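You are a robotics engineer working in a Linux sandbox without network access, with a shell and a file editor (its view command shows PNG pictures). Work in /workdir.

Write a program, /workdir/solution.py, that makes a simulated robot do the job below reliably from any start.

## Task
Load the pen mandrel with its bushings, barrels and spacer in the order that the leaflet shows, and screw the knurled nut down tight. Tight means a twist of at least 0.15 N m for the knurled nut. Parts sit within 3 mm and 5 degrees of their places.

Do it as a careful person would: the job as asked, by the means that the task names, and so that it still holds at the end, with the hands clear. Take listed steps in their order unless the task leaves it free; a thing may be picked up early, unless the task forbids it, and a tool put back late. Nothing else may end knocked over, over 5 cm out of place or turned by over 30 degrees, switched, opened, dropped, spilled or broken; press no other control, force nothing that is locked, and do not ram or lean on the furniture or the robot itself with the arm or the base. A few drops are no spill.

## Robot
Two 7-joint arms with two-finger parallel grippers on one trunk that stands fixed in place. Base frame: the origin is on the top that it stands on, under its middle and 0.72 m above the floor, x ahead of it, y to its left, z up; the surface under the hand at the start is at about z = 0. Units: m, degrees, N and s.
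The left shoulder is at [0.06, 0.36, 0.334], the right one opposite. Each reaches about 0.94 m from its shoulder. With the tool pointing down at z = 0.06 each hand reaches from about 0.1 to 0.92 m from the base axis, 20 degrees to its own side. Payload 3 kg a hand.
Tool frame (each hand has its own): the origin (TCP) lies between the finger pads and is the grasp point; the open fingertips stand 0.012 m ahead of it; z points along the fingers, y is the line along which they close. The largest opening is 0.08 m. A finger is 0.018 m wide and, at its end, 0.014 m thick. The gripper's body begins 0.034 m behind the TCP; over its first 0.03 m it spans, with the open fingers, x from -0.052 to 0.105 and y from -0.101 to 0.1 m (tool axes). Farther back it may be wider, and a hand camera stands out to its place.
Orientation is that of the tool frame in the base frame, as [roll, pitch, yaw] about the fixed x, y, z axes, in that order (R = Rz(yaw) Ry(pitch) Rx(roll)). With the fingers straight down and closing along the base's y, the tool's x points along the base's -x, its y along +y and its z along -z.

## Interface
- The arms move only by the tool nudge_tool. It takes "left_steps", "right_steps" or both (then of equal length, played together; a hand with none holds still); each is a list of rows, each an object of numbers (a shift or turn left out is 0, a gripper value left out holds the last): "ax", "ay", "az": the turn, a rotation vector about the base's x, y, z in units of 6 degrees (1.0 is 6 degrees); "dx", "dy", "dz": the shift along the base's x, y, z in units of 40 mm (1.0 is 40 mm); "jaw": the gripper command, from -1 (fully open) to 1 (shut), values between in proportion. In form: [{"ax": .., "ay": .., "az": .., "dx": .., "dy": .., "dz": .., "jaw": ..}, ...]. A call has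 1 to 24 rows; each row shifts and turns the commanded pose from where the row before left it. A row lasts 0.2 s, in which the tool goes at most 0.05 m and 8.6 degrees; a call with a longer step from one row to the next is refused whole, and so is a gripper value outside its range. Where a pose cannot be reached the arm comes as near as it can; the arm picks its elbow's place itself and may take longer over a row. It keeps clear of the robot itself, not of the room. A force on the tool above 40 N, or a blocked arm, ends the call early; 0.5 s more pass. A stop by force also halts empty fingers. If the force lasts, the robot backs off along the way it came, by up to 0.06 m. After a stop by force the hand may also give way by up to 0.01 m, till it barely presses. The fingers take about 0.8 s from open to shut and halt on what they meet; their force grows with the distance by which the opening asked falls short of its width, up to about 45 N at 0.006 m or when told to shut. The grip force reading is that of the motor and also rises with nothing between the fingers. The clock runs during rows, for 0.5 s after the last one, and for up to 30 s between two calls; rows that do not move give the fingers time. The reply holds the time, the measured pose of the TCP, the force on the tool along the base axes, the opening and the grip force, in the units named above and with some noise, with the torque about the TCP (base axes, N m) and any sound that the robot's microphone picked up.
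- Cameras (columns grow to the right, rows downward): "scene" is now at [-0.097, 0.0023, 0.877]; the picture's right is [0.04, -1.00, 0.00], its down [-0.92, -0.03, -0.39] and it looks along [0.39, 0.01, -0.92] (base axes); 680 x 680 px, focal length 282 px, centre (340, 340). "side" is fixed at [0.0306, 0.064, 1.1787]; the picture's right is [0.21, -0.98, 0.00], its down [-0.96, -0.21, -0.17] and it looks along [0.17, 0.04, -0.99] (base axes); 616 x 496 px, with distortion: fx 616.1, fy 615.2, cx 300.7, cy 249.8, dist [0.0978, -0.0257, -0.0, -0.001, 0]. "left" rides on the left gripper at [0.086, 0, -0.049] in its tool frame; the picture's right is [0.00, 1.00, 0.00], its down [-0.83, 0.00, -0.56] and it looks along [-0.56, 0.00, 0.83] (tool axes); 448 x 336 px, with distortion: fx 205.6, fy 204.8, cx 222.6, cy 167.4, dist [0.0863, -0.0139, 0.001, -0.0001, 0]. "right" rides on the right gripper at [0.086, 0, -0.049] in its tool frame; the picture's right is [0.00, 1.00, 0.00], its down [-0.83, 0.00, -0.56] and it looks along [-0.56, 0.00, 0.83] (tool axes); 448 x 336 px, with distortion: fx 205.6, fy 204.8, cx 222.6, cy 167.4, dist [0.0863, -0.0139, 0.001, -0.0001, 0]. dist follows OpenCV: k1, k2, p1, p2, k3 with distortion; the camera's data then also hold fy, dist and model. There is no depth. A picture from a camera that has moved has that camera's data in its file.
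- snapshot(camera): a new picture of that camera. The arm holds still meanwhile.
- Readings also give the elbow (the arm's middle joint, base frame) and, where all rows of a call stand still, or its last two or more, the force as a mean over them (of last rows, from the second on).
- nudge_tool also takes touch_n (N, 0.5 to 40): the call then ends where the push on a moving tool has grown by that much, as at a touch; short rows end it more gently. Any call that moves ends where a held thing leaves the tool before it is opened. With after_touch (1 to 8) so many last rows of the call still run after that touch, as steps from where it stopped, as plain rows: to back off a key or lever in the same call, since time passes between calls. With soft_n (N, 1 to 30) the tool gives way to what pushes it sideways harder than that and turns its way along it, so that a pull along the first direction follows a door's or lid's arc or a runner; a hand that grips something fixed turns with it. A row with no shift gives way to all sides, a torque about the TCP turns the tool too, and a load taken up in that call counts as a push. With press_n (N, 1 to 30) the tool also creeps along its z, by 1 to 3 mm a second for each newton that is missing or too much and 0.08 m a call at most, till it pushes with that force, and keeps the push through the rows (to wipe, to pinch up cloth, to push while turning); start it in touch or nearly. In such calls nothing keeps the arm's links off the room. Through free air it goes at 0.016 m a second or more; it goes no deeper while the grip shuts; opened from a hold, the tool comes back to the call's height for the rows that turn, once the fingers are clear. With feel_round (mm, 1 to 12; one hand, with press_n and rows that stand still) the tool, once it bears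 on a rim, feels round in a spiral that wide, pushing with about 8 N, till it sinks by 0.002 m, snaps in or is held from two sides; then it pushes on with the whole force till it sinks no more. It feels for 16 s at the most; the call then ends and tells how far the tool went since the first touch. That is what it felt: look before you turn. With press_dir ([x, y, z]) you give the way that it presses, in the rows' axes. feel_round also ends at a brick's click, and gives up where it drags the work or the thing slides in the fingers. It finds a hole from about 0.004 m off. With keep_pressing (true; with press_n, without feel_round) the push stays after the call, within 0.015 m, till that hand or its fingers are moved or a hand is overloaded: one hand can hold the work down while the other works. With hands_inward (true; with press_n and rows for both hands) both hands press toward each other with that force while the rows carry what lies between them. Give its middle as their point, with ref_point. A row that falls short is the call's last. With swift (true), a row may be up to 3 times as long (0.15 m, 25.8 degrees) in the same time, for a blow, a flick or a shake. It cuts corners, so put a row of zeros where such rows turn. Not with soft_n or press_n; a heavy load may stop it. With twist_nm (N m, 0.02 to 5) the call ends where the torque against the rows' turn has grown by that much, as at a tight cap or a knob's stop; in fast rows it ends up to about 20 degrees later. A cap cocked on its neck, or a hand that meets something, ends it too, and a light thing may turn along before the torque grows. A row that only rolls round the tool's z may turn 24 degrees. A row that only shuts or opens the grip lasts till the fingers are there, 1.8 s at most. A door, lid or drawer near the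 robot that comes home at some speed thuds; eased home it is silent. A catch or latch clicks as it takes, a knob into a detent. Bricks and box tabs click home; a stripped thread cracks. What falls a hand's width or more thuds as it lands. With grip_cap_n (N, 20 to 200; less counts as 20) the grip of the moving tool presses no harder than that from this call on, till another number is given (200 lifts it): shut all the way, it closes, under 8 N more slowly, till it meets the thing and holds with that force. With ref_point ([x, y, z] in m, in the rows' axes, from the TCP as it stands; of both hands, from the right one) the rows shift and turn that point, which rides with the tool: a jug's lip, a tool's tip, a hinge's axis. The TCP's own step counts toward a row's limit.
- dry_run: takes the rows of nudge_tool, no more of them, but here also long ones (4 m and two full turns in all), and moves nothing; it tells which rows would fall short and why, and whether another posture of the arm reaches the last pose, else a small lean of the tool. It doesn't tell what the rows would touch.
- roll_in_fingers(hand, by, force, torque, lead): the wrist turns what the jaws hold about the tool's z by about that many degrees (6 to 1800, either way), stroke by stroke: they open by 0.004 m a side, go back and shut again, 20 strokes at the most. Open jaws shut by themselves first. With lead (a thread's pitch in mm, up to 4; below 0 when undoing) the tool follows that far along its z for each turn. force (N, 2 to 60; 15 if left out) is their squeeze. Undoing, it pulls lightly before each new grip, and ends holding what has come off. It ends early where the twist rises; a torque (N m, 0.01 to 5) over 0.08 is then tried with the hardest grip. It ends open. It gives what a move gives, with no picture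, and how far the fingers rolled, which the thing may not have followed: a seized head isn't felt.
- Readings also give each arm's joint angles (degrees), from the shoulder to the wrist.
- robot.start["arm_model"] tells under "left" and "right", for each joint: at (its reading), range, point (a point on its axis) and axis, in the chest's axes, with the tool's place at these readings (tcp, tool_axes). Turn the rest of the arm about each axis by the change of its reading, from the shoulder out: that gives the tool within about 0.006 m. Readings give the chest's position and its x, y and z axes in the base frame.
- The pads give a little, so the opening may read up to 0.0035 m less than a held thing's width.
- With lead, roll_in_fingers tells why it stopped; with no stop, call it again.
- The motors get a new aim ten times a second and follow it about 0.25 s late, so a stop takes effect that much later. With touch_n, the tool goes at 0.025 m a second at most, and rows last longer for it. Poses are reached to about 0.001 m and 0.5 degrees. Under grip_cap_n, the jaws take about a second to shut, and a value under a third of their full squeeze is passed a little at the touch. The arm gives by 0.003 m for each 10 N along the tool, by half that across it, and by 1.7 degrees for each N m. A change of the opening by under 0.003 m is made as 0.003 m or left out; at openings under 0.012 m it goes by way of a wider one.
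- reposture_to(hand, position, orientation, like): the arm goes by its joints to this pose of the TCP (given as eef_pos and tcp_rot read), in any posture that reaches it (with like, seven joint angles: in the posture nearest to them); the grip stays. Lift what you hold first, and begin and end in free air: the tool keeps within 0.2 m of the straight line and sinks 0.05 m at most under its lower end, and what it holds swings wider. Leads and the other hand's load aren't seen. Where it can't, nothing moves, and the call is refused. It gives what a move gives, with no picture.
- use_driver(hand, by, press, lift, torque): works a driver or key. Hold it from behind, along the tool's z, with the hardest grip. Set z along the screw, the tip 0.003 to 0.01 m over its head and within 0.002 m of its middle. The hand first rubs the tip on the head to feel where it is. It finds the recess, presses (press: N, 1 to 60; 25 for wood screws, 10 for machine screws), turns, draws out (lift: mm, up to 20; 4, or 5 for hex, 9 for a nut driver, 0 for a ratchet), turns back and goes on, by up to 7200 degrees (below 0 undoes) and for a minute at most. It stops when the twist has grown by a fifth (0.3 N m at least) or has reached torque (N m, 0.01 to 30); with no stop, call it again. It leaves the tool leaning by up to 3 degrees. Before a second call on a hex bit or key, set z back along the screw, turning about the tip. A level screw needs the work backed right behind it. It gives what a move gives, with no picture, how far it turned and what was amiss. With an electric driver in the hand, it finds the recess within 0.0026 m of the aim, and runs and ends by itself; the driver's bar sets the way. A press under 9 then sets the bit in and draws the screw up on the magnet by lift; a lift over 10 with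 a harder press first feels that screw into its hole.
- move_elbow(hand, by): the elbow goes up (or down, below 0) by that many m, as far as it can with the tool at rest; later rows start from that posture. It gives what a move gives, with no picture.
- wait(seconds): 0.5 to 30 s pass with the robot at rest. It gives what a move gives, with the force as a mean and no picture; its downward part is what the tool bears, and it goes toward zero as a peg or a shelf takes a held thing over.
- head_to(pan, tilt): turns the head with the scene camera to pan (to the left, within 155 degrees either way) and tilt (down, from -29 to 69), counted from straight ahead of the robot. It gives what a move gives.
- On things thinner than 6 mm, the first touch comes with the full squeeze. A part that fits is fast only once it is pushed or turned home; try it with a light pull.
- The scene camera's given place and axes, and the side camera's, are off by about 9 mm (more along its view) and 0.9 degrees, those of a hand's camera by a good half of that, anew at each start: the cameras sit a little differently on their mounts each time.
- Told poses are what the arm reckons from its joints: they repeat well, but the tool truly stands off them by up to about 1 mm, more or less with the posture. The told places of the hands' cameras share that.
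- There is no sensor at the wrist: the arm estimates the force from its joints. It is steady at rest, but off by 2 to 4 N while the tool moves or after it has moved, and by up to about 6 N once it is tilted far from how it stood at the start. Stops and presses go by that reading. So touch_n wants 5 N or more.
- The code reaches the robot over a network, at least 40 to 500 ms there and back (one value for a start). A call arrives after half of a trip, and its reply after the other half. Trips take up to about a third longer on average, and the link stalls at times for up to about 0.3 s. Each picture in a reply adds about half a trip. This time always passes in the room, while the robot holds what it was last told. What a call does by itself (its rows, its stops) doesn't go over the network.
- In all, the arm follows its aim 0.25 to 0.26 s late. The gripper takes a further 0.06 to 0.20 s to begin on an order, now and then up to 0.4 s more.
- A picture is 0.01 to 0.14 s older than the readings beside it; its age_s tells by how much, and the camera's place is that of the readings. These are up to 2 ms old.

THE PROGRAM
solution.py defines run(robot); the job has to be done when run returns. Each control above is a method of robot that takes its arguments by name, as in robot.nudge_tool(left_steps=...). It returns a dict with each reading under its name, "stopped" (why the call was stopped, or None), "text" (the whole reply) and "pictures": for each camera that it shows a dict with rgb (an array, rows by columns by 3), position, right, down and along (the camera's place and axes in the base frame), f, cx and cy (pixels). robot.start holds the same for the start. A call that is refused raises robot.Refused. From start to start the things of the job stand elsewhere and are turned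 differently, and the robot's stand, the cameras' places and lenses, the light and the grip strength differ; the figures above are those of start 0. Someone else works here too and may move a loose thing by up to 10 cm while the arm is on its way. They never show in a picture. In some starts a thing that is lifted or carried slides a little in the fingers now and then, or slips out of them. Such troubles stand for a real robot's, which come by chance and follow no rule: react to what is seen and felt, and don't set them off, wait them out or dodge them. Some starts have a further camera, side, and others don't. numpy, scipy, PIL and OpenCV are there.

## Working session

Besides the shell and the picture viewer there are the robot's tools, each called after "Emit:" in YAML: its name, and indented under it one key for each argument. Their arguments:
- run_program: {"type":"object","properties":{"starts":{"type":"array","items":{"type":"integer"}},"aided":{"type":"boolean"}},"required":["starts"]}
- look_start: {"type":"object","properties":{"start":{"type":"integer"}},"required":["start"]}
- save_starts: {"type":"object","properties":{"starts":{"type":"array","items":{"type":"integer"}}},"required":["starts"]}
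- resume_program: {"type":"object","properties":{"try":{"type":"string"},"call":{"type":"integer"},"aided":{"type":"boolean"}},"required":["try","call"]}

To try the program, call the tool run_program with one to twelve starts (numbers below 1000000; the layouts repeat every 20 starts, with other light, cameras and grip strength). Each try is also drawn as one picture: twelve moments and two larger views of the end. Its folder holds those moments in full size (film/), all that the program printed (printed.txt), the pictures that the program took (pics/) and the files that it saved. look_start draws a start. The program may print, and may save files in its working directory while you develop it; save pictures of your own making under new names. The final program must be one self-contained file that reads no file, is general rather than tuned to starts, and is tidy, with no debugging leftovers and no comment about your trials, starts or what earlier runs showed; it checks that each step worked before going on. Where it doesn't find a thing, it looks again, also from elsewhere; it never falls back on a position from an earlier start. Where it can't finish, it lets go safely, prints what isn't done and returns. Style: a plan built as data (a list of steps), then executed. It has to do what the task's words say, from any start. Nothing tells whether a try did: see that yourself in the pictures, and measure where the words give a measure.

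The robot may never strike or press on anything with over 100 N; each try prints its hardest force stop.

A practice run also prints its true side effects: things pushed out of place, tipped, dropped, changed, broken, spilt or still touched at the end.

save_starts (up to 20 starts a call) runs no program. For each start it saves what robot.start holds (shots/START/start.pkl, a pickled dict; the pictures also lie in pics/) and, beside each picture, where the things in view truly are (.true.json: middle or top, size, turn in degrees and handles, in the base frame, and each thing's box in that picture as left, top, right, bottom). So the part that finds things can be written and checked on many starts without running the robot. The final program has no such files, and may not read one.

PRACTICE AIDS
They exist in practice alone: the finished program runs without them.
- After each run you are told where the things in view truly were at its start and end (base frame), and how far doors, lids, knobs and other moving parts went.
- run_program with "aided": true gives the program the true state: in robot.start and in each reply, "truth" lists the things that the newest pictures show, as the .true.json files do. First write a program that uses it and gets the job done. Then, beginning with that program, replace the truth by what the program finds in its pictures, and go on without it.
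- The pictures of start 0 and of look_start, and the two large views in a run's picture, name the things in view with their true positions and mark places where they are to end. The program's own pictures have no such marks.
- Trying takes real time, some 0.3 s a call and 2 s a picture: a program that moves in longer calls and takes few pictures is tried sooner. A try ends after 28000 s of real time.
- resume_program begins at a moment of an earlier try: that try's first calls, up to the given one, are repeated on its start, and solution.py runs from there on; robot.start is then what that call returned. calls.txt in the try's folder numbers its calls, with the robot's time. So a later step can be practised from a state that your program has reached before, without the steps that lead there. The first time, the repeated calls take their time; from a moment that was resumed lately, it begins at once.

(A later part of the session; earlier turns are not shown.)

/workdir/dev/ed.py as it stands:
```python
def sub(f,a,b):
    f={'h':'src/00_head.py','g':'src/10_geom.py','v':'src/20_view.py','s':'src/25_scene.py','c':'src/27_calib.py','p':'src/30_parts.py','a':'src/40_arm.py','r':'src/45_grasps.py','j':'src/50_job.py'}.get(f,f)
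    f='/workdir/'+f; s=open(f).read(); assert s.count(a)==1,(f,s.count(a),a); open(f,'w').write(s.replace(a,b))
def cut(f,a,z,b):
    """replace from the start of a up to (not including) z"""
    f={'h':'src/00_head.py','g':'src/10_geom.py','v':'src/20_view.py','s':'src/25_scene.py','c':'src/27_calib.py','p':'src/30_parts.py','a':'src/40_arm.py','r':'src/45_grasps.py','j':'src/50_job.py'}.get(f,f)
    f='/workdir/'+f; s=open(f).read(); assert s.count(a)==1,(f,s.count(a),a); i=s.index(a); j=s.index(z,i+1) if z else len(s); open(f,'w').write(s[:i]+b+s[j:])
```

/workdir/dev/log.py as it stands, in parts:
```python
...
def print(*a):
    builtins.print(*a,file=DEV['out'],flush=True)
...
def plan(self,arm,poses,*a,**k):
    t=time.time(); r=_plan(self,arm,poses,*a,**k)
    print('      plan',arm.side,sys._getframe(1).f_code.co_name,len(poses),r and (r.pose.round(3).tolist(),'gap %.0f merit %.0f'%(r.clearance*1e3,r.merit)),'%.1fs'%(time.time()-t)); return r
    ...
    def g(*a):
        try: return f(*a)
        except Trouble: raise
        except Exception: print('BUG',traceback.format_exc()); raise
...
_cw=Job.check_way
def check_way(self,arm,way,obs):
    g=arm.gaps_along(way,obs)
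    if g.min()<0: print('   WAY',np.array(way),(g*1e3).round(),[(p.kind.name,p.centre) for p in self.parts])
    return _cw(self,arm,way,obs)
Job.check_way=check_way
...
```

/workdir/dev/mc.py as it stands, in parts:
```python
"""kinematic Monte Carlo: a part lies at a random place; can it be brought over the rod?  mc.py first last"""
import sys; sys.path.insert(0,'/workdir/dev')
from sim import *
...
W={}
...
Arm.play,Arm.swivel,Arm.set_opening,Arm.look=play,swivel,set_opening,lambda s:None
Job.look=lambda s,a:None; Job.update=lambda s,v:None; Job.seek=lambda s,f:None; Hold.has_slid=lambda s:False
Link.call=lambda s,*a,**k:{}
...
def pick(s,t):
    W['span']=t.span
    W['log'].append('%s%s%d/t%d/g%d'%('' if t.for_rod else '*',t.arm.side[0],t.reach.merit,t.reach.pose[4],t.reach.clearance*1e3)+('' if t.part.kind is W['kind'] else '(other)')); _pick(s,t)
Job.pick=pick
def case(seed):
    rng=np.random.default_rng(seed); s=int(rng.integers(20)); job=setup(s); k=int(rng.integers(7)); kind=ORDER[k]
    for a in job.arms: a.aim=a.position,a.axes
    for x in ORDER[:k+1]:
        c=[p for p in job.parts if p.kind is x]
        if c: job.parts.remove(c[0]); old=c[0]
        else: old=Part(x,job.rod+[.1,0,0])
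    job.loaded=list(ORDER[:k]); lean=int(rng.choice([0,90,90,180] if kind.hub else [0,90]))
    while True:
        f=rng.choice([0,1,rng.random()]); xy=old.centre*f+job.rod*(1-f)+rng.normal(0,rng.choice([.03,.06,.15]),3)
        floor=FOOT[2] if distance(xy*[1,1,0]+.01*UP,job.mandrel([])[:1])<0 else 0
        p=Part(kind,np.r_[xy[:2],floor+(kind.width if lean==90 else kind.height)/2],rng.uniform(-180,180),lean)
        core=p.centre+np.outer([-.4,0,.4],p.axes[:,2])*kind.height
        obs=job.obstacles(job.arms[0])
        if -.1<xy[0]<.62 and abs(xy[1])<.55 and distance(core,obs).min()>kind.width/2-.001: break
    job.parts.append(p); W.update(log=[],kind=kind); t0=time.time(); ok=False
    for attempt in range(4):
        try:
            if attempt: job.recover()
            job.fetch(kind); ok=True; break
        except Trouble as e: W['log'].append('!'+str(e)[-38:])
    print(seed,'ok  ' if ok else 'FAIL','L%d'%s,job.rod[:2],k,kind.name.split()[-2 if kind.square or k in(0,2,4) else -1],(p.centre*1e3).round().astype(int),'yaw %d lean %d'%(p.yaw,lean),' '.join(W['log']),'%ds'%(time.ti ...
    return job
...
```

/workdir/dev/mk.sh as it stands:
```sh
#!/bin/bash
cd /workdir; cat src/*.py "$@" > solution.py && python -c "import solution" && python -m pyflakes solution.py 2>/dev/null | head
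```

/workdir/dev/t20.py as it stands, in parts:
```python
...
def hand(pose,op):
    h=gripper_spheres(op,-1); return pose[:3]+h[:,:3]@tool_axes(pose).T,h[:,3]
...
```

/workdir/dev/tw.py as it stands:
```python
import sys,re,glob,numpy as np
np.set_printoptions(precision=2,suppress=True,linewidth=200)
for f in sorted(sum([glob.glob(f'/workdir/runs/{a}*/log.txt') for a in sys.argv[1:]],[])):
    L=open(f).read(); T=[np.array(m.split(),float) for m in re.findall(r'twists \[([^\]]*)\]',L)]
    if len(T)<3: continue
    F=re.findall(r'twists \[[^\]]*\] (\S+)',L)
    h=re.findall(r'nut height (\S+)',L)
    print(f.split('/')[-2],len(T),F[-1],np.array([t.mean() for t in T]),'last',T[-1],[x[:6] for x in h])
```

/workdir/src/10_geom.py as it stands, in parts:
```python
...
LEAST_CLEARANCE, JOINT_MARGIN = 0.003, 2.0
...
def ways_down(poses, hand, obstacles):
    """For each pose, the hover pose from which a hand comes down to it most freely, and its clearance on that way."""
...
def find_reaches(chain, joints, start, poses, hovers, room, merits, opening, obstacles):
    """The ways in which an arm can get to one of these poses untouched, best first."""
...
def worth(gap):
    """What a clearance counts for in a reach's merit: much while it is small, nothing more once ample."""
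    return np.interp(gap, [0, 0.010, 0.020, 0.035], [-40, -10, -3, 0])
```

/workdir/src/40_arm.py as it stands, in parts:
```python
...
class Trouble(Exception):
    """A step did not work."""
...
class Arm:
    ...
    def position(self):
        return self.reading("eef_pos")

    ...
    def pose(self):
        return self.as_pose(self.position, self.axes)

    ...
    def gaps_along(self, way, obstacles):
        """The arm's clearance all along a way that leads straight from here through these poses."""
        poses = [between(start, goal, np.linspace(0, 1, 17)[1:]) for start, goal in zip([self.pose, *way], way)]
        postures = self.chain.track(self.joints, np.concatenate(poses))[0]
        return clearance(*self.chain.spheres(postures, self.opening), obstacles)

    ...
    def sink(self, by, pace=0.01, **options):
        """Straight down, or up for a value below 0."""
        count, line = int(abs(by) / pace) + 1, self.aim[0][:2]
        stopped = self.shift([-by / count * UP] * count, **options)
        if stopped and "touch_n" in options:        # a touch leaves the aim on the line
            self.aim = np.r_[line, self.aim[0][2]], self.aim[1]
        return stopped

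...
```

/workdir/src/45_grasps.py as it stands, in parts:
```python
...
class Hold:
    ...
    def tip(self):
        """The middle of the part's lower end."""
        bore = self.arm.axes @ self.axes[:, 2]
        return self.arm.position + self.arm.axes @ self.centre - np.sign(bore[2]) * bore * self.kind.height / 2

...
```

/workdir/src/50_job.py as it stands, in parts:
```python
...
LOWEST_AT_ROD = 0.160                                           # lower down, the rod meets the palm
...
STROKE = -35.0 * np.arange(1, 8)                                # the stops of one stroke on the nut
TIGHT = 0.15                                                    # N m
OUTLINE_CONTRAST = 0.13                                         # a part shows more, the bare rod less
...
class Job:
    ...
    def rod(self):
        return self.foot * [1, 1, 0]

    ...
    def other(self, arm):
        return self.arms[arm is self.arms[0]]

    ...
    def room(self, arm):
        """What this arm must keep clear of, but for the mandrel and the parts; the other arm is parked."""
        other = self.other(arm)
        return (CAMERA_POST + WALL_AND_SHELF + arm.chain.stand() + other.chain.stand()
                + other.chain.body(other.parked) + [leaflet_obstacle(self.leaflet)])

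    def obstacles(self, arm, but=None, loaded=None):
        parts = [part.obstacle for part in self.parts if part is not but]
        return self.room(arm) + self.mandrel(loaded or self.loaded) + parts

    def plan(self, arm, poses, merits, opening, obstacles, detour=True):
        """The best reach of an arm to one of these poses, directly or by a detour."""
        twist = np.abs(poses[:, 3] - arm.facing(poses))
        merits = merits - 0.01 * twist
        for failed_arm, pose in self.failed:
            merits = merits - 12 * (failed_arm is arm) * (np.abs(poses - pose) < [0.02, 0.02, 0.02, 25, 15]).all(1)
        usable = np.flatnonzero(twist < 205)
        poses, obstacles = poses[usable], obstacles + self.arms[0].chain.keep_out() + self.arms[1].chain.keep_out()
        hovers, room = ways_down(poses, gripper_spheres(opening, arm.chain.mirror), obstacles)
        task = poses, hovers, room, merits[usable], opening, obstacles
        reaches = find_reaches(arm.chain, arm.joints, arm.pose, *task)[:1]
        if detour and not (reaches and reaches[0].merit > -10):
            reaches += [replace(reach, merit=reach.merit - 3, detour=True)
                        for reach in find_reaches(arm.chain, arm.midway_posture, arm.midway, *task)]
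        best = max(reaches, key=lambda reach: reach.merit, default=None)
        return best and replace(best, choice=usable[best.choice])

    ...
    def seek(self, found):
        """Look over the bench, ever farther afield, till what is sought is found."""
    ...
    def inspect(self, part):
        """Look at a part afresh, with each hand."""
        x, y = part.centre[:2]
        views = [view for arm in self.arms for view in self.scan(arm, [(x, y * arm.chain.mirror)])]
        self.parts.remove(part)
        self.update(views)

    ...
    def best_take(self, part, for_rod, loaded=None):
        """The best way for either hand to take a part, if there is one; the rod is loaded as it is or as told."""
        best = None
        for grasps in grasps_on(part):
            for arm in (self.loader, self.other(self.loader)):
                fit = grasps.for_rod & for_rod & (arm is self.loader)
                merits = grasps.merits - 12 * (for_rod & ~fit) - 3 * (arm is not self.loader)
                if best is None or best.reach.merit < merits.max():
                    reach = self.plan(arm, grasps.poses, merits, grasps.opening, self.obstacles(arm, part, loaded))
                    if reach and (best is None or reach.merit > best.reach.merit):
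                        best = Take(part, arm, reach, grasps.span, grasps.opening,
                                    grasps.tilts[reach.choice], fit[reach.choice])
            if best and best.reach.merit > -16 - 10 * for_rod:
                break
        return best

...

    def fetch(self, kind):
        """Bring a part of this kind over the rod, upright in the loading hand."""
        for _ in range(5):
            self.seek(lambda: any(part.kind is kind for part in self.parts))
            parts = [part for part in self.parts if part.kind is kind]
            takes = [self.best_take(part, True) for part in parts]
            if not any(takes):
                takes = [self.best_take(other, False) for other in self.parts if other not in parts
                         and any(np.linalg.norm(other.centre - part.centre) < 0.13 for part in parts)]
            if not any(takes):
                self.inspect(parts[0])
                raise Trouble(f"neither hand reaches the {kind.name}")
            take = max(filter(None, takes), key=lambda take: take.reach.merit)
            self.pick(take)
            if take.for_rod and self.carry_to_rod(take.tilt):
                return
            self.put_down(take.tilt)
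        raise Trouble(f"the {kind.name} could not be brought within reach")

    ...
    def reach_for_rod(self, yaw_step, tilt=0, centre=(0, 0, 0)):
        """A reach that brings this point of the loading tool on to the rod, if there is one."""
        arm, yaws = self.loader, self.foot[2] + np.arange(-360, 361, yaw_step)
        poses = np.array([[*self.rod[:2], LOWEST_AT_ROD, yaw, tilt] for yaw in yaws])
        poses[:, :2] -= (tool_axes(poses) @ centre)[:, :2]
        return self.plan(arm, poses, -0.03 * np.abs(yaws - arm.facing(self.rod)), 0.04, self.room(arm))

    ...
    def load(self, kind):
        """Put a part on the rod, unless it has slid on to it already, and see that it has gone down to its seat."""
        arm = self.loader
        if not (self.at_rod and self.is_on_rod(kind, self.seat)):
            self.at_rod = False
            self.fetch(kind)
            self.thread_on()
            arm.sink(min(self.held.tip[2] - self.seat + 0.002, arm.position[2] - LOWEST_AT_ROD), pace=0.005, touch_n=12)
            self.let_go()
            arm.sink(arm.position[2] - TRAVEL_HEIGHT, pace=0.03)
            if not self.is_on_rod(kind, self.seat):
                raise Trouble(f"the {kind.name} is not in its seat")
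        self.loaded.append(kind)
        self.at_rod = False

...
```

```bash
cd /workdir; for r in runs/042*; do echo "== $r"; python dev/sum.py ${r#runs/} | grep -v "^[0-9]* real\|is loaded" | cut -c1-200 | head -14; done; python dev/tw.py 042 | cut -c1-130
```

```text
== runs/042_start61
128 Could not load the brass bushing: the brass bushing is not as it was last seen.
388    nut height 0.17959999999999998
390 The nut is down on the spacer and withstands a twist of 0.20 N m.
== runs/042_start66
128 HELD [0.247, 0.141, 0.246] -96.0 0 off model mm [1.9 0.7 0.3]
230 HELD [0.338, 0.076, 0.248] 53.0 0 off model mm [ 1.7 -0.8  0.2]
387    nut height 0.17959999999999998
389 The nut is down on the spacer and withstands a twist of 0.21 N m.
== runs/042_start67
  225 nudg r pick [362.4, 117.9, 88.5] [-180.0, 0.1, -149.8] w 0.0 t 420.1 row 4 SLIP
  241 nudg r go [289.7, -45.6, 254.8] [-179.8, 0.0, -134.9] w 0.0 t 480.2 heard: thud | row 17 SLIP
  256 nudg r pick [388.4, 45.7, 93.8] [179.8, 30.0, -127.8] w 0.0 t 520.4 row 4 SLIP
461    nut height 0.17959999999999998
463 The nut is down on the spacer and withstands a twist of 0.17 N m.
== runs/042_start68
40    POSTURE [ 41.   6.  26. 123.   9.  54.  73.] [ 35.   7.  32. 123.   8.  54.  73.]
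44    POSTURE [ 36.   6.  34. 125.  -4.  51.  53.] [ 42.   5.  28. 125.  -3.  50.  52.]
369    nut height 0.1782
371 The nut is down on the spacer and withstands a twist of 0.17 N m.
== runs/042_start73
384    nut height 0.1784
386 The nut is down on the spacer and withstands a twist of 0.26 N m.
== runs/042_start75
   78 nudg l pick [170.5, 64.0, 88.2] [-180.0, 0.0, 50.1] w 0.0 t 157.9 row 4 SLIP
190    WAY [[  0.2246   0.0673   0.1061 -14.5     50.    ]
190  [  0.1827   0.0641   0.0161 -14.5     50.    ]] [60. 69. 77. 86. 95. 96. 87. 78. 70. 62. 54. 44. 36. 28. 21. 15. 13. 11.  8.  6.  4.  2. -0. -2. -4. -6. -7. -8. -8. -8. -9. -9.] [('steel bushing'
190 Could not load the steel bushing: the left hand's way is not free.
  208 nudg l pick [205.0, 70.3, 93.9] [179.9, 30.0, 17.2] w 0.0 t 430.6 row 4 SLIP
211 PARTS ['steel [200, 58, 6] lean 90 s 1.10 OFF 3'] missing []
216 PARTS ['steel [200, 58, 6] lean 90 s 0.92 OFF 3'] missing []
218 PARTS ['steel [200, 58, 6] lean 90 s 0.92 OFF 3'] missing []
  223 nudg l go [348.1, 0.6, 255.3] [179.9, -26.8, 92.3] w 0.0 t 470.3 heard: thud | row 13 SLIP
280    outline 0.15
285    outline 0.20
495    nut height 0.179
497 The nut is down on the spacer and withstands a twist of 0.22 N m.
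== runs/042_start76
  158 nudg r pick [257.7, 271.5, 254.9] [179.7, 34.9, -1.1] w 0.0 t 325.1 heard: thud | row 12 SLIP
176 Could not load the short maple barrel: neither hand reaches the short maple barrel.
192 Could not load the short maple barrel: neither hand reaches the short maple barrel.
209 HELD [0.408, -0.183, 0.044] -46.0 90 off model mm [-2.  -0.5  2.6]
232    SLID [1.0548 0.0044 1.6992]
475    nut height 0.17859999999999998
477 The nut is down on the spacer and withstands a twist of 0.28 N m.
== runs/042_start77
59    POSTURE [ 57.  -7.   9. 137.  18.  76.  26.] [ 50.  -7.  16. 136.  19.  76.  26.]
102 PARTS ['spacer [304, -32, 8] lean 90 s 1.25 OFF 5'] missing []
  221 nudg r let_go [249.8, 150.8, 166.3] [-179.9, 0.0, -105.4] w 0.0254 t 434.2 | row 1 the force on the tool passed its limit at 40 N (the readings are from after the stop)
443    nut height 0.1794
445 The nut is down on the spacer and withstands a twist of 0.19 N m.
== runs/042_start78
87    outline 0.19
   99 nudg r pick [198.6, 27.0, 122.0] [-180.0, 0.2, -85.6] w 0.0 t 208.2 row 4 SLIP
113    SLID [ 0.0079 -0.011   4.    ]
115 HELD [0.25, 0.15, 0.237] 89.0 0 off model mm [ 1.4  0.4 -4.4]
136 Could not load the brass bushing: the brass bushing is not as it was last seen.
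179 HELD [0.349, -0.024, 0.248] -10.0 0 off model mm [ 1.7  0.  -0.6]
  260 nudg r go [284.9, 147.3, 254.6] [179.9, 10.1, -117.0] w 0.0 t 549.2 heard: thud | row 6 SLIP
268    outline 0.04
282 HELD [0.358, -0.011, 0.051] -143.0 170 off model mm [ 2.2  0.3 -1. ]
470    nut height 0.179
472 The nut is down on the spacer and withstands a twist of 0.30 N m.
== runs/042_start79
   76 nudg r pick [233.6, 45.6, 99.7] [-179.9, 0.1, -60.0] w 0.0 t 165.7 row 4 SLIP
  115 nudg r go [239.9, -18.0, 254.2] [-179.7, -30.2, -128.9] w 0.0 t 255.8 heard: thud | row 6 SLIP
122    outline 0.03
  165 nudg r pick [314.2, -44.7, 132.4] [-179.8, -0.1, -88.8] w 0.0 t 384.1 row 5 SLIP
  229 nudg r pick [347.0, 61.3, 148.7] [-179.9, 0.0, -170.0] w 0.0 t 518.7 row 7 SLIP
293    POSTURE [ 78.  -6.  -1. 141. -38.  83. -35.] [ 70.  -6.   6. 142. -38.  82. -35.]
341    POSTURE [ 70.  -8.  -1. 141.  -0.  48.   0.] [ 64.  -8.   6. 140.   1.  48.  -1.]
383 HELD [0.25, 0.15, 0.245] 31.0 0 off model mm [-0.5 -0.2  2.5]
383    SLID [ 0.0092 -0.0029  2.    ]
527    nut height 0.17859999999999998
529 The nut is down on the spacer and withstands a twist of 0.25 N m.
== runs/042_start85
25    POSTURE [ 78.  -3.   1. 131.  -5.  81.  -8.] [ 70.  -3.   9. 131.  -5.  81.  -9.]
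144 PARTS ['maple [131, 265, 20] lean 0 s 1.14 OFF 3'] missing []
186    SLID [-2.4581  0.0017  1.7198]
434    nut height 0.179
436 The nut is down on the spacer and withstands a twist of 0.22 N m.
== runs/042_start89
114    POSTURE [ 70.  -8.  -1. 140.  -0.  48.   0.] [ 64.  -8.   6. 140.   1.  48.  -1.]
116    outline 0.20
  232 nudg r go [283.2, 183.4, 255.8] [-180.0, -30.0, -160.8] w 0.0 t 517.2 heard: thud, thud | row 5 SLIP
239    outline 0.05
422    nut height 0.1792
424 The nut is down on the spacer and withstands a twist of 0.16 N m.
042_start61 12 34.8 [0.1  0.14 0.03 0.11 0.09 0.11 0.04 0.07 0.1  0.19 0.24 0.19] last [ 0.23  0.23  0.05 -0.04  0.32  0.35  0.19]
042_start66 13 26.8 [-0.05 -0.09 -0.04 -0.03 -0.06 -0.06 -0.07 -0.07 -0.02  0.03  0.04  0.    0.01] last [-0.02 -0.08  0.24  0.11 
042_start67 12 27.0 [ 0.1   0.07  0.02  0.04  0.05  0.    0.04 -0.    0.07  0.08  0.08  0.11] last [ 0.28  0.25  0.07  0.07 -0.09 
042_start68 12 29.2 [ 0.07  0.02  0.12  0.01 -0.09 -0.02  0.   -0.03 -0.06  0.1   0.11 -0.  ] last [ 0.04  0.06 -0.12 -0.01  0.08 
042_start73 12 41.6 [ 0.    0.02 -0.12 -0.09 -0.06 -0.05 -0.05 -0.09  0.    0.18  0.17  0.12] last [0.11 0.09 0.07 0.15 0.15 0.16 
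042_start75 12 38.7 [ 0.17  0.09  0.03  0.04  0.08  0.05 -0.03 -0.    0.11  0.22  0.18  0.23] last [0.25 0.34 0.22 0.14 0.2  0.22 
042_start76 12 30.4 [ 0.1   0.07 -0.03  0.02  0.03  0.11  0.03  0.03  0.09  0.2   0.12  0.19] last [ 0.31  0.31  0.2   0.09 -0.05 
042_start77 13 32.9 [-0.1  -0.13 -0.12 -0.11 -0.06 -0.12 -0.06 -0.09 -0.1   0.02 -0.03  0.06  0.03] last [ 0.13  0.04 -0.25  0.15 
042_start78 12 44.8 [-0.11 -0.12 -0.15 -0.16 -0.15 -0.15 -0.12 -0.15 -0.09  0.11  0.09 -0.01] last [-0.01  0.    0.04 -0.21 -0.06 
042_start79 12 37.4 [ 0.02 -0.1  -0.12 -0.13 -0.14 -0.04 -0.12 -0.09  0.06  0.14  0.17  0.13] last [-0.08  0.03  0.08  0.31  0.3  
042_start85 12 40.8 [ 0.16  0.05 -0.01  0.07  0.01  0.01  0.06  0.04  0.06  0.21  0.17  0.17] last [0.26 0.01 0.16 0.4  0.2  0.01 
042_start89 12 28.3 [0.13 0.11 0.06 0.02 0.   0.05 0.05 0.01 0.08 0.15 0.2  0.16] last [ 0.21  0.15  0.35  0.28  0.13  0.14 -0.13]
```

```bash
cd /workdir; python - <<'E'
import pickle,glob,json
for f in sorted(glob.glob('runs/042*/views.pkl')):
    V=pickle.load(open(f,'rb'))['views']; out=[]
    for nm in ('walnut','maple'):
        s=[(len(v['loaded']),t['yaw']) for v in V for t in v['truth'] or [] if nm in t['name'] and abs(t['centre'][0]-v['foot'][0])<.002 and abs(t['centre'][1]-v['foot'][1])<.002 and .07<t['centre'][2]<.14]
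        o=[]
        for n,y in s:
            y=int((y+45)%90-45)
            if not o or o[-1][1]!=y: o.append((n,y))
        out.append(o)
    print(f.split('/')[1],'foot %.1f'%V[-1]['foot'][2],out)
d=json.load(open('shots/0/pics/000_scene.true.json')); print(d.keys(),{k:v for k,v in d.items() if k!='things'})
E
```

```text
042_start61 foot -0.3 [[(1, 1)], [(3, 0), (6, -1)]]
042_start66 foot -0.3 [[(1, -1)], [(3, 0), (4, -1)]]
042_start67 foot 0.0 [[(1, -1), (6, -2)], [(3, -1), (6, -2)]]
042_start68 foot -0.1 [[(1, 0), (6, -1)], [(3, 0), (6, -2)]]
042_start73 foot 0.0 [[(1, -1), (6, -4)], [(3, 1), (6, -2)]]
042_start75 foot -0.1 [[(1, 0), (2, -1)], [(3, -1)]]
042_start76 foot -0.2 [[(1, 1), (6, -1)], [(3, -1), (6, -3)]]
042_start77 foot -0.2 [[(1, -1), (6, -3)], [(3, 0), (6, -3)]]
042_start78 foot -0.0 [[(1, -1), (6, -3)], [(3, 1), (6, -2)]]
042_start79 foot -0.1 [[(1, -3), (6, -6)], [(3, 0), (4, -1), (6, -4)]]
042_start85 foot -0.2 [[(1, -1)], [(3, -1), (6, -2)]]
042_start89 foot -0.2 [[(1, 3), (6, 2)], [(3, -2), (6, -4)]]
dict_keys(['time_s', 'things']) {'time_s': 0.0}
```

```bash
cd /workdir; F=1 python dev/sum.py 042_start77 205 226 f | cut -c1-210; echo; python dev/sum.py 042_start76 150 215 f | grep -v "nudg\|repo" | cut -c1-190
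```

```text
  206 nudg r pick touch_n=12 [198.2, 179.9, 104.1] [-180.0, -0.1, 9.9] F [1.8, 0.7, 0.5] Tz -0.14 w 0.0254 t 404.4
  208 nudg r pick touch_n=12 [188.1, 180.3, 49.0] [-180.0, -0.1, 9.9] F [1.1, -1.5, 1.8] Tz -0.03 w 0.0254 t 408.2
  210 nudg r pick touch_n=12 [180.0, 180.3, 14.1] [-180.0, -0.1, 9.9] F [0.4, -0.5, 0.5] Tz -0.05 w 0.0254 t 411.4
  211 nudg r pick [180.0, 180.2, 14.1] [-180.0, -0.1, 9.9] F [0.5, -0.4, 0.6] Tz -0.05 w 0.0124 t 412.6
  212 nudg r pick [228.7, 179.9, 255.3] [-180.0, 0.0, 9.9] F [0.1, 0.8, -1.4] Tz -0.05 w 0.0124 t 415.7
212 HELD [0.23, 0.18, 0.248] 63.0 0 off model mm [1.2 0.1 0.2]
212 right reach_for_rod 49 ([0.249, 0.15, 0.16, 74.844, 0.0], gap 43 merit -0) 2.1s
  214 nudg r go [249.1, 150.4, 254.9] [-179.9, 0.0, -104.9] F [-0.2, 0.0, 1.3] Tz -0.26 w 0.0124 t 420.5
214 HELD [0.249, 0.15, 0.248] -52.0 0 off model mm [ 0.3 -0.  -0.2]
  216 nudg r aim_at_rod touch_n=12 [249.0, 149.6, 206.2] [-179.9, -0.1, -105.4] F [1.2, 0.3, -0.8] Tz -0.06 w 0.0124 t 423.9
  217 nudg r aim_at_rod touch_n=12 [249.5, 149.6, 206.3] [-179.9, -0.1, -105.4] F [-0.7, 1.1, 0.0] Tz -0.08 w 0.0124 t 426.3
  218 nudg r aim_at_rod touch_n=12 [249.5, 150.2, 205.9] [-179.9, -0.1, -105.4] F [-0.3, 0.9, 1.5] Tz -0.02 w 0.0123 t 428.7
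  219 nudg r thread_on touch_n=10 [249.9, 150.7, 188.3] [-179.9, 0.0, -105.4] F [-0.2, 0.6, 1.1] Tz -0.12 w 0.0123 t 431.4
  220 nudg r load touch_n=12 [249.8, 151.0, 167.6] [-179.9, 0.0, -105.4] F [-1.0, -1.1, 2.9] Tz -0.12 w 0.0123 t 433.2
  221 nudg r let_go [249.8, 150.8, 166.3] [-179.9, 0.0, -105.4] F [0.5, 0.2, 1.7] Tz -0.18 w 0.0254 t 434.2 | row 1 the force on the tool passed its limit at 40 N (the readings are from after the stop
  222 nudg r let_go [249.6, 151.0, 166.3] [-179.9, 0.0, -105.4] F [0.6, 0.2, 1.8] Tz -0.17 w 0.0254 t 435.0
  223 nudg r load [249.4, 151.1, 255.5] [-179.9, 0.0, -105.4] F [0.7, 0.5, -1.4] Tz -0.21 w 0.0253 t 436.3
223 right is_on_rod 27 ([0.221, 0.075, 0.211, 69.624, 0.0], gap 47 merit -0) 2.3s
  224 nudg r go [221.5, 75.0, 255.0] [179.8, 0.1, -110.4] F [-0.8, 1.0, -0.5] Tz -0.14 w 0.0253 t 438.2
  225 nudg r is_on_rod [221.3, 74.9, 254.8] [179.8, 0.0, -110.4] F [0.3, 1.3, -0.7] Tz -0.12 w 0.08 t 439.6
  226 nudg r is_on_rod [221.5, 75.3, 210.8] [179.8, 0.0, -110.4] F [-0.1, 0.2, -0.7] Tz -0.08 w 0.08 t 440.8
226    outline 0.24

158 Could not load the short maple barrel: the right hand ...: row 12 SLIP.
  159 wait r recover [257.7, 271.5, 254.7] [179.7, 34.9, -1.1] w 0.0 t 327.6
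161 PARTS ['maple [137, 267, 10] lean 90 s 1.30'] missing []
161 right best_take 231 None 0.3s
161 left best_take 231 None 0.3s
161 right best_take 9940 None 2.3s
161 left best_take 9940 None 3.0s
161 right best_take 6210 None 2.6s
161 left best_take 6210 None 2.2s
161 left scan 68 ([0.149, 0.245, 0.255, -60.0, 30.0], gap 57 merit 0) 1.5s
161 right withdraw 1 ([0.38, -0.5, 0.38, -24.0, 0.0], gap 31 merit -1) 0.7s
168 right scan 68 ([0.243, 0.205, 0.255, 150.0, 0.0], gap 33 merit -1) 1.0s
168 left withdraw 1 ([0.38, 0.5, 0.38, 24.0, 0.0], gap 78 merit -0) 0.6s
176 PARTS ['maple [136, 268, 10] lean 90 s 1.59'] missing []
176 Could not load the short maple barrel: neither hand reaches the short maple barrel.
  178 wait r recover [242.6, 205.2, 254.8] [179.9, 0.0, -30.0] w 0.0794 t 368.2
179 PARTS ['maple [137, 268, 10] lean 90 s 1.25'] missing []
179 right best_take 231 None 0.1s
179 left best_take 231 None 0.2s
179 right best_take 9940 None 0.7s
179 left best_take 9940 None 1.0s
179 right best_take 6210 None 0.6s
179 left best_take 6210 None 0.6s
179 left scan 68 ([0.15, 0.246, 0.255, -60.0, 30.0], gap 57 merit 0) 0.6s
179 right withdraw 1 ([0.38, -0.5, 0.38, -24.0, 0.0], gap 78 merit -0) 0.5s
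186 right scan 68 ([0.198, 0.161, 0.255, 120.0, 0.0], gap 37 merit -2) 0.7s
186 left withdraw 1 ([0.38, 0.5, 0.38, 24.0, 0.0], gap 77 merit -0) 0.3s
192 PARTS ['maple [136, 268, 10] lean 90 s 1.54'] missing []
192 Could not load the short maple barrel: neither hand reaches the short maple barrel.
  194 wait r recover [197.9, 160.6, 255.3] [179.9, -0.2, -60.2] w 0.0794 t 404.0
195 PARTS ['maple [136, 267, 10] lean 90 s 1.34'] missing []
195 right best_take 231 None 0.3s
195 left best_take 231 None 0.3s
195 right best_take 9940 None 2.3s
195 left best_take 9940 None 1.7s
195 right best_take 6210 ([0.14, 0.257, 0.016, 115.068, -30.0], gap 3 merit -100) 3.3s
195 left best_take 6210 None 3.9s
198 PARTS ['maple [137, 267, 10] lean 90 s 1.39'] missing []
200 PARTS ['maple [137, 267, 10] lean 90 s 1.32'] missing []
202 PARTS ['maple [137, 267, 10] lean 90 s 1.32'] missing []
206 right choose_spot 180 ([0.417, -0.193, 0.017, 135.0, -30.0], gap 8 merit -17) 2.2s
206 right best_take 231 ([0.417, -0.178, 0.016, 225.0, -30.0], gap 8 merit -24) 1.7s
206 left best_take 231 ([0.403, -0.192, 0.016, -147.0, 40.0], gap 19 merit -19) 3.8s
206 right best_take 9940 ([0.415, -0.18, 0.016, 69.0, 40.0], gap 20 merit -16) 20.5s
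206 left best_take 9940 ([0.405, -0.19, 0.016, -151.0, 40.0], gap 20 merit -20) 17.9s
209 HELD [0.408, -0.183, 0.044] -46.0 90 off model mm [-2.  -0.5  2.6]
215 PARTS ['maple [409, -184, 10] lean 90 s 1.32'] missing []
215 right best_take 231 ([0.417, -0.177, 0.016, 223.08, -30.0], gap 8 merit -38) 0.6s
215 left best_take 231 ([0.402, -0.191, 0.016, -148.92, 40.0], gap 20 merit -31) 0.8s
215 right best_take 9940 ([0.414, -0.179, 0.016, 67.08, 40.0], gap 19 merit -29) 11.3s
215 left best_take 9940 ([0.404, -0.189, 0.016, -152.92, 40.0], gap 20 merit -32) 10.0s
```

```bash
cd /workdir; cat > /tmp/e4.py <<'E'
import sys; sys.path.insert(0,'/workdir/dev')
from ed import *
sub('j','''            arm.sink(min(self.held.tip[2] - self.seat + 0.002, arm.position[2] - LOWEST_AT_ROD), pace=0.005, touch_n=12)
''','''            arm.sink(min(self.held.tip[2] - self.seat - 0.001, arm.position[2] - LOWEST_AT_ROD), pace=0.005, touch_n=12)
''')
sub('j','''        arm, yaws = self.loader, self.foot[2] + np.arange(-360, 361, yaw_step)
''','''        arm, yaws = self.loader, self.foot[2] + BARREL_DRAG + np.arange(-360, 361, yaw_step)
''')
sub('j','''TIGHT = 0.15  ''','''BARREL_DRAG = 2.0                                               # how far the nut turns the barrels as it tightens
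TIGHT = 0.15  ''')
sub('dev/mc.py','Hold.has_slid=lambda s:False','Hold.check=lambda s:None')
E
python /tmp/e4.py; dev/mk.sh; ls dev/mc; grep -h FAIL dev/mc/* | cut -c1-170 | tail -30; cat dev/mc/* | wc -l
```

```text
a.txt
17 FAIL L14 [0.2 0. ] 5 spacer [-84   3   6] yaw 85 lean 0 !neither hand reaches the spacer !neither hand reaches the spacer !neither hand reaches the spacer !neither han
31 FAIL L10 [0.25 0.15] 6 nut [273 158  32] yaw -116 lean 90 *l-89/t65/g6 !re is no free spot for the knurled nut !re is no free spot for the knurled nut !re is no free s
41 FAIL L13 [0.25 0.15] 6 nut [198 179   7] yaw 36 lean 180 !neither hand reaches the knurled nut !neither hand reaches the knurled nut !neither hand reaches the knurled 
58 FAIL L10 [0.25 0.15] 2 brass [200 169   8] yaw -130 lean 90 !neither hand reaches the brass bushing !neither hand reaches the brass bushing !neither hand reaches the b
60 FAIL L3 [0.2 0. ] 2 brass [  9 161   6] yaw 176 lean 0 !neither hand reaches the brass bushing !neither hand reaches the brass bushing !neither hand reaches the brass 
74 FAIL L3 [0.2 0. ] 6 nut [ -19 -114   12] yaw 89 lean 90 !neither hand reaches the knurled nut !neither hand reaches the knurled nut !neither hand reaches the knurled n
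88 FAIL L10 [0.25 0.15] 1 walnut [132 285  10] yaw -66 lean 90 *r-36/t-25/g3(other) !er hand reaches the long walnut barrel !er hand reaches the long walnut barrel !er ha
92 FAIL L8 [0.25 0.15] 4 steel [225 216   6] yaw -179 lean 90 !neither hand reaches the steel bushing !neither hand reaches the steel bushing !neither hand reaches the st
98 FAIL L6 [0.25 0.15] 6 nut [269 177  32] yaw -163 lean 90 *r-75/t-40/g8 !re is no free spot for the knurled nut !re is no free spot for the knurled nut !re is no free s
100 FAIL L15 [ 0.2  -0.05] 5 spacer [ 97 -53   6] yaw -2 lean 0 !neither hand reaches the spacer !neither hand reaches the spacer !neither hand reaches the spacer !neithe
110 FAIL L11 [0.25 0.15] 6 nut [-75  57  12] yaw 72 lean 90 !neither hand reaches the knurled nut !neither hand reaches the knurled nut !neither hand reaches the knurled 
138 FAIL L12 [0.25 0.15] 4 steel [224 170  26] yaw -119 lean 90 *r-9/t-10/g12(other) !neither hand reaches the steel bushing !neither hand reaches the steel bushing !neit
140 FAIL L12 [0.25 0.15] 4 steel [297 102   6] yaw -101 lean 90 !neither hand reaches the steel bushing !neither hand reaches the steel bushing !neither hand reaches the 
143 FAIL L18 [0.25 0.15] 2 brass [ 16 182   8] yaw -138 lean 90 !neither hand reaches the brass bushing !neither hand reaches the brass bushing !neither hand reaches the 
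144 FAIL L6 [0.25 0.15] 5 spacer [202 162   6] yaw -156 lean 0 !neither hand reaches the spacer !neither hand reaches the spacer !neither hand reaches the spacer !neither
170
```

```bash
cd /workdir; sed -i 's/for attempt in range(4)/for attempt in range(2)/' dev/mc.py; export OMP_NUM_THREADS=1 OPENBLAS_NUM_THREADS=1; (timeout 570 python dev/mc.py 17,31,41,58,60,74,88,92 > /tmp/a.txt 2>&1 &  timeout 570 python dev/mc.py 98,100,110,138,140,143,144 > /tmp/b.txt 2>&1; wait); cat /tmp/a.txt /tmp/b.txt | cut -c1-200
```

```text
Traceback (most recent call last):
  File "/workdir/dev/mc.py", line 53, in <module>
    for seed in (range(int(sys.argv[1]),int(sys.argv[2])) if len(sys.argv)==3 else map(int,sys.argv[1].split(','))): case(seed)
                                                                                                                     ~~~~^^^^^^
  File "/workdir/dev/mc.py", line 48, in case
    job.fetch(kind); ok=True; break
    ~~~~~~~~~^^^^^^
  File "<string>", line 1556, in fetch
IndexError: list index out of range
98 ok   L6 [0.25 0.15] 6 nut [269 177  32] yaw -163 lean 90 *r-75/t-40/g7 *r-43/t50/g7 r0/t0/g45 48s
Traceback (most recent call last):
  File "/workdir/dev/mc.py", line 53, in <module>
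    for seed in (range(int(sys.argv[1]),int(sys.argv[2])) if len(sys.argv)==3 else map(int,sys.argv[1].split(','))): case(seed)
                                                                                                                     ~~~~^^^^^^
  File "/workdir/dev/mc.py", line 48, in case
    job.fetch(kind); ok=True; break
    ~~~~~~~~~^^^^^^
  File "<string>", line 1556, in fetch
IndexError: list index out of range
```

```bash
cd /workdir; python - <<'E'
s=open('dev/mc.py').read()
s=s.replace("Job.seek=lambda s,f:None;","Job.seek=lambda s,f:None; Job.inspect=lambda s,p:None;")
s=s.replace("def case(seed):","def make(seed):").replace("    job.parts.append(p); W.update","    job.parts.append(p); return job,p,s,k\ndef case(seed):\n    job,p,s,k=make(seed); kind,lean=p.kind,p.lean; W.update")
open('dev/mc.py','w').write(s)
E
cat > dev/t42.py <<'E'
import sys; sys.path.insert(0,'/workdir/dev')
from mc import *
G=find_reaches.__globals__
for seed in map(int,sys.argv[1].split(',')):
    job,p,s,k=make(seed); out=[]; job.parts=[p]
    for c in (.003,0,-.003):
        G['LEAST_CLEARANCE']=c; t=job.best_take(p,False)
        out.append('%s%d/y%d/t%d/g%.1f'%(t.arm.side[0],t.reach.merit,t.reach.pose[3],t.reach.pose[4],t.reach.clearance*1e3) if t else 'NONE')
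        if t: break
    print(seed,job.rod[:2],k,p.kind.name,(p.centre*1e3).round().astype(int),p.lean,out,flush=True)
E
export OMP_NUM_THREADS=1 OPENBLAS_NUM_THREADS=1; (timeout 570 python dev/t42.py 17,41,58,60,74,88,92 > /tmp/a.txt 2>&1 &  timeout 570 python dev/t42.py 100,110,138,140,143,144 > /tmp/b.txt 2>&1; wait); cat /tmp/a.txt /tmp/b.txt | cut -c1-200
```

```text
17 [0.2 0. ] 5 spacer [-84   3   6] 0 ['NONE', 'NONE', 'NONE']
41 [0.25 0.15] 6 knurled nut [198 179   7] 180 ['r-66/y180/t5/g4.8']
58 [0.25 0.15] 2 brass bushing [200 169   8] 90 ['NONE', 'r-106/y-10/t-10/g0.1']
60 [0.2 0. ] 2 brass bushing [  9 161   6] 0 ['NONE', 'l-67/y-240/t-30/g0.1']
74 [0.2 0. ] 6 knurled nut [ -19 -114   12] 90 ['NONE', 'NONE', 'NONE']
88 [0.25 0.15] 1 long walnut barrel [132 285  10] 90 ['NONE', 'r-53/y113/t-30/g1.7']
92 [0.25 0.15] 4 steel bushing [225 216   6] 90 ['NONE', 'r-92/y83/t0/g0.2']
100 [ 0.2  -0.05] 5 spacer [ 97 -53   6] 0 ['NONE', 'r-52/y150/t-20/g0.2']
110 [0.25 0.15] 6 knurled nut [-75  57  12] 90 ['NONE', 'NONE', 'NONE']
138 [0.25 0.15] 4 steel bushing [224 170  26] 90 ['NONE', 'l-71/y68/t65/g0.4']
140 [0.25 0.15] 4 steel bushing [297 102   6] 90 ['r-66/y168/t0/g4.7']
143 [0.25 0.15] 2 brass bushing [ 16 182   8] 90 ['r-63/y-55/t40/g9.4']
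144 [0.25 0.15] 5 spacer [202 162   6] 0 ['NONE', 'NONE', 'r-56/y195/t0/g-2.7']
```

```bash
cd /workdir; grep -n "LEAST_CLEARANCE\|check_way\|best_take\|ways_down\|find_reaches" src/*.py dev/log.py | cut -c1-170
```

```text
src/10_geom.py:194:LEAST_CLEARANCE, JOINT_MARGIN = 0.003, 2.0
src/10_geom.py:220:def ways_down(poses, hand, obstacles):
src/10_geom.py:224:    hovers, room = poses.copy(), np.full(len(poses), LEAST_CLEARANCE - 0.001)
src/10_geom.py:236:def find_reaches(chain, joints, start, poses, hovers, room, merits, opening, obstacles):
src/10_geom.py:240:    order = order[room[order] > LEAST_CLEARANCE]
src/10_geom.py:252:        usable = (spare.min(0) > JOINT_MARGIN) & (gap > LEAST_CLEARANCE)
src/10_geom.py:271:        merit[(spare < JOINT_MARGIN) | (gap < LEAST_CLEARANCE)] = -np.inf
src/50_job.py:80:        hovers, room = ways_down(poses, gripper_spheres(opening, arm.chain.mirror), obstacles)
src/50_job.py:82:        reaches = find_reaches(arm.chain, arm.joints, arm.pose, *task)[:1]
src/50_job.py:85:                        for reach in find_reaches(arm.chain, arm.midway_posture, arm.midway, *task)]
src/50_job.py:99:    def check_way(self, arm, way, obstacles):
src/50_job.py:254:    def best_take(self, part, for_rod, loaded=None):
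src/50_job.py:283:            self.check_way(arm, [halt, pose], self.obstacles(arm, part))
src/50_job.py:326:            again = self.best_take(part, False) if part.lean else None
src/50_job.py:365:                later = self.best_take(part, False, stack)
src/50_job.py:367:                    now = self.best_take(part, False)
src/50_job.py:377:            takes = [self.best_take(part, True) for part in parts]
src/50_job.py:379:                takes = [self.best_take(other, False) for other in self.parts if other not in parts
src/50_job.py:476:        self.check_way(arm, [pose], self.room(arm))
src/50_job.py:483:        self.check_way(arm, [arm.pose + [0, 0, 0, STROKE[-1], 0]], self.room(arm))
dev/log.py:64:_cw=Job.check_way
dev/log.py:65:def check_way(self,arm,way,obs):
dev/log.py:69:Job.check_way=check_way
```

```bash
cd /workdir; cat > /tmp/e5.py <<'E'
import sys; sys.path.insert(0,'/workdir/dev')
from ed import *
sub('g','def ways_down(poses, hand, obstacles):','def ways_down(poses, hand, obstacles, least):')
sub('g','np.full(len(poses), LEAST_CLEARANCE - 0.001)','np.full(len(poses), least - 0.001)')
sub('g','''room, merits, opening, obstacles):
    """The ways in which an arm can get to one of these poses untouched, best first."""''','''room, merits, opening, obstacles, least):
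    """The ways in which an arm can get to one of these poses with at least this clearance, best first."""''')
sub('g','order[room[order] > LEAST_CLEARANCE]','order[room[order] > least]')
sub('g','| (gap < LEAST_CLEARANCE)] = -np.inf','| (gap < least)] = -np.inf')
sub('j','obstacles, detour=True):','obstacles, detour=True, least=LEAST_CLEARANCE):')
sub('j','arm.chain.mirror), obstacles)\n','arm.chain.mirror), obstacles, least)\n')
sub('j','merits[usable], opening, obstacles\n','merits[usable], opening, obstacles, least\n')
sub('j','''    def check_way(self, arm, way, obstacles):
        if arm.gaps_along(way, obstacles).min() < 0:''','''    def check_way(self, arm, way, obstacles, least=0.0):
        if arm.gaps_along(way, obstacles).min() < least:''')
sub('j','''self.check_way(arm, [halt, pose], self.obstacles(arm, part))''','''self.check_way(arm, [halt, pose], self.obstacles(arm, part), min(reach.clearance - LEAST_CLEARANCE, 0))''')
sub('j','def best_take(self, part, for_rod, loaded=None):','def best_take(self, part, for_rod, loaded=None, least=LEAST_CLEARANCE):')
sub('j','''                    reach = self.plan(arm, grasps.poses, merits, grasps.opening, self.obstacles(arm, part, loaded))
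''','''                    obstacles = self.obstacles(arm, part, loaded)
                    reach = self.plan(arm, grasps.poses, merits, grasps.opening, obstacles, least=least)
''')
cut('j','''    def fetch(self, kind):''','''            self.pick(take)
            if take.for_rod''','''    def next_take(self, kind):
        """How to take a part of this kind; else how to move one that is in its way; else how to squeeze in."""
        parts = [part for part in self.parts if part.kind is kind]
        neighbours = [other for other in self.parts if other not in parts
                      and any(np.linalg.norm(other.centre - part.centre) < 0.13 for part in parts)]
        for choices, least in ((parts, LEAST_CLEARANCE), (neighbours, LEAST_CLEARANCE), (parts, -0.001)):
            takes = [self.best_take(part, part in parts, least=least) for part in choices]
            if any(takes):
                return max(filter(None, takes), key=lambda take: take.reach.merit)
        self.inspect(parts[0])
        raise Trouble(f"neither hand reaches the {kind.name}")

    def fetch(self, kind):
        """Bring a part of this kind over the rod, upright in the loading hand."""
        for _ in range(5):
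            self.seek(lambda: any(part.kind is kind for part in self.parts))
            take = self.next_take(kind)
''')
sub('g','''    return np.interp(gap, [0, 0.010, 0.020, 0.035], [-40, -10, -3, 0])''','''    return np.interp(gap, [-0.001, 0.002, 0.010, 0.020, 0.035], [-70, -34, -10, -3, 0])''')
sub('dev/log.py','def check_way(self,arm,way,obs):','def check_way(self,arm,way,obs,least=0):')
sub('dev/log.py','if g.min()<0:','if g.min()<least:')
sub('dev/log.py','return _cw(self,arm,way,obs)','return _cw(self,arm,way,obs,least)')
E
python /tmp/e5.py; dev/mk.sh; awk 'length>120{print FILENAME":"FNR": "$0}' src/*.py; export OMP_NUM_THREADS=1 OPENBLAS_NUM_THREADS=1; (timeout 570 python dev/mc.py 58,60,88,92,41,31 > /tmp/a.txt 2>&1 &  timeout 570 python dev/mc.py 100,138,144,140,143 > /tmp/b.txt 2>&1; wait); cat /tmp/a.txt /tmp/b.txt | cut -c1-230
```

```text
58 ok   L10 [0.25 0.15] 2 brass [200 169   8] yaw -130 lean 90 *r-135/t-10/g0 *r-34/t-30/g7 r0/t0/g45 43s
60 ok   L3 [0.2 0. ] 2 brass [  9 161   6] yaw 176 lean 0 *l-95/t-30/g0 r0/t0/g44 50s
88 ok   L10 [0.25 0.15] 1 walnut [132 285  10] yaw -66 lean 90 *r-17/t25/g10(other) *r-72/t-30/g1 r0/t0/g45 36s
92 ok   L8 [0.25 0.15] 4 steel [225 216   6] yaw -179 lean 90 *r-120/t0/g0 *r-35/t50/g7 r0/t0/g42 38s
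41 ok   L13 [0.25 0.15] 6 nut [198 179   7] yaw 36 lean 180 *r-78/t5/g4 *r-34/t-30/g7 *r-37/t-30/g7 r0/t0/g45 108s
31 ok   L10 [0.25 0.15] 6 nut [273 158  32] yaw -116 lean 90 *r-78/t-40/g8 *l-37/t-30/g7 r0/t0/g45 37s
100 ok   L15 [ 0.2  -0.05] 5 spacer [ 97 -53   6] yaw -2 lean 0 *r-74/t-20/g1 l0/t0/g35 13s
138 ok   L12 [0.25 0.15] 4 steel [224 170  26] yaw -119 lean 90 *r-6/t-10/g22(other) *l-97/t65/g0 r0/t0/g40 20s
144 FAIL L6 [0.25 0.15] 5 spacer [202 162   6] yaw -156 lean 0 !neither hand reaches the spacer !neither hand reaches the spacer 13s
140 ok   L12 [0.25 0.15] 4 steel [297 102   6] yaw -101 lean 90 *r-78/t0/g4 *r-34/t-30/g7 r0/t0/g38 34s
143 ok   L18 [0.25 0.15] 2 brass [ 16 182   8] yaw -138 lean 90 *r-75/t40/g9 *r-34/t-30/g7 r0/t0/g38 50s
```

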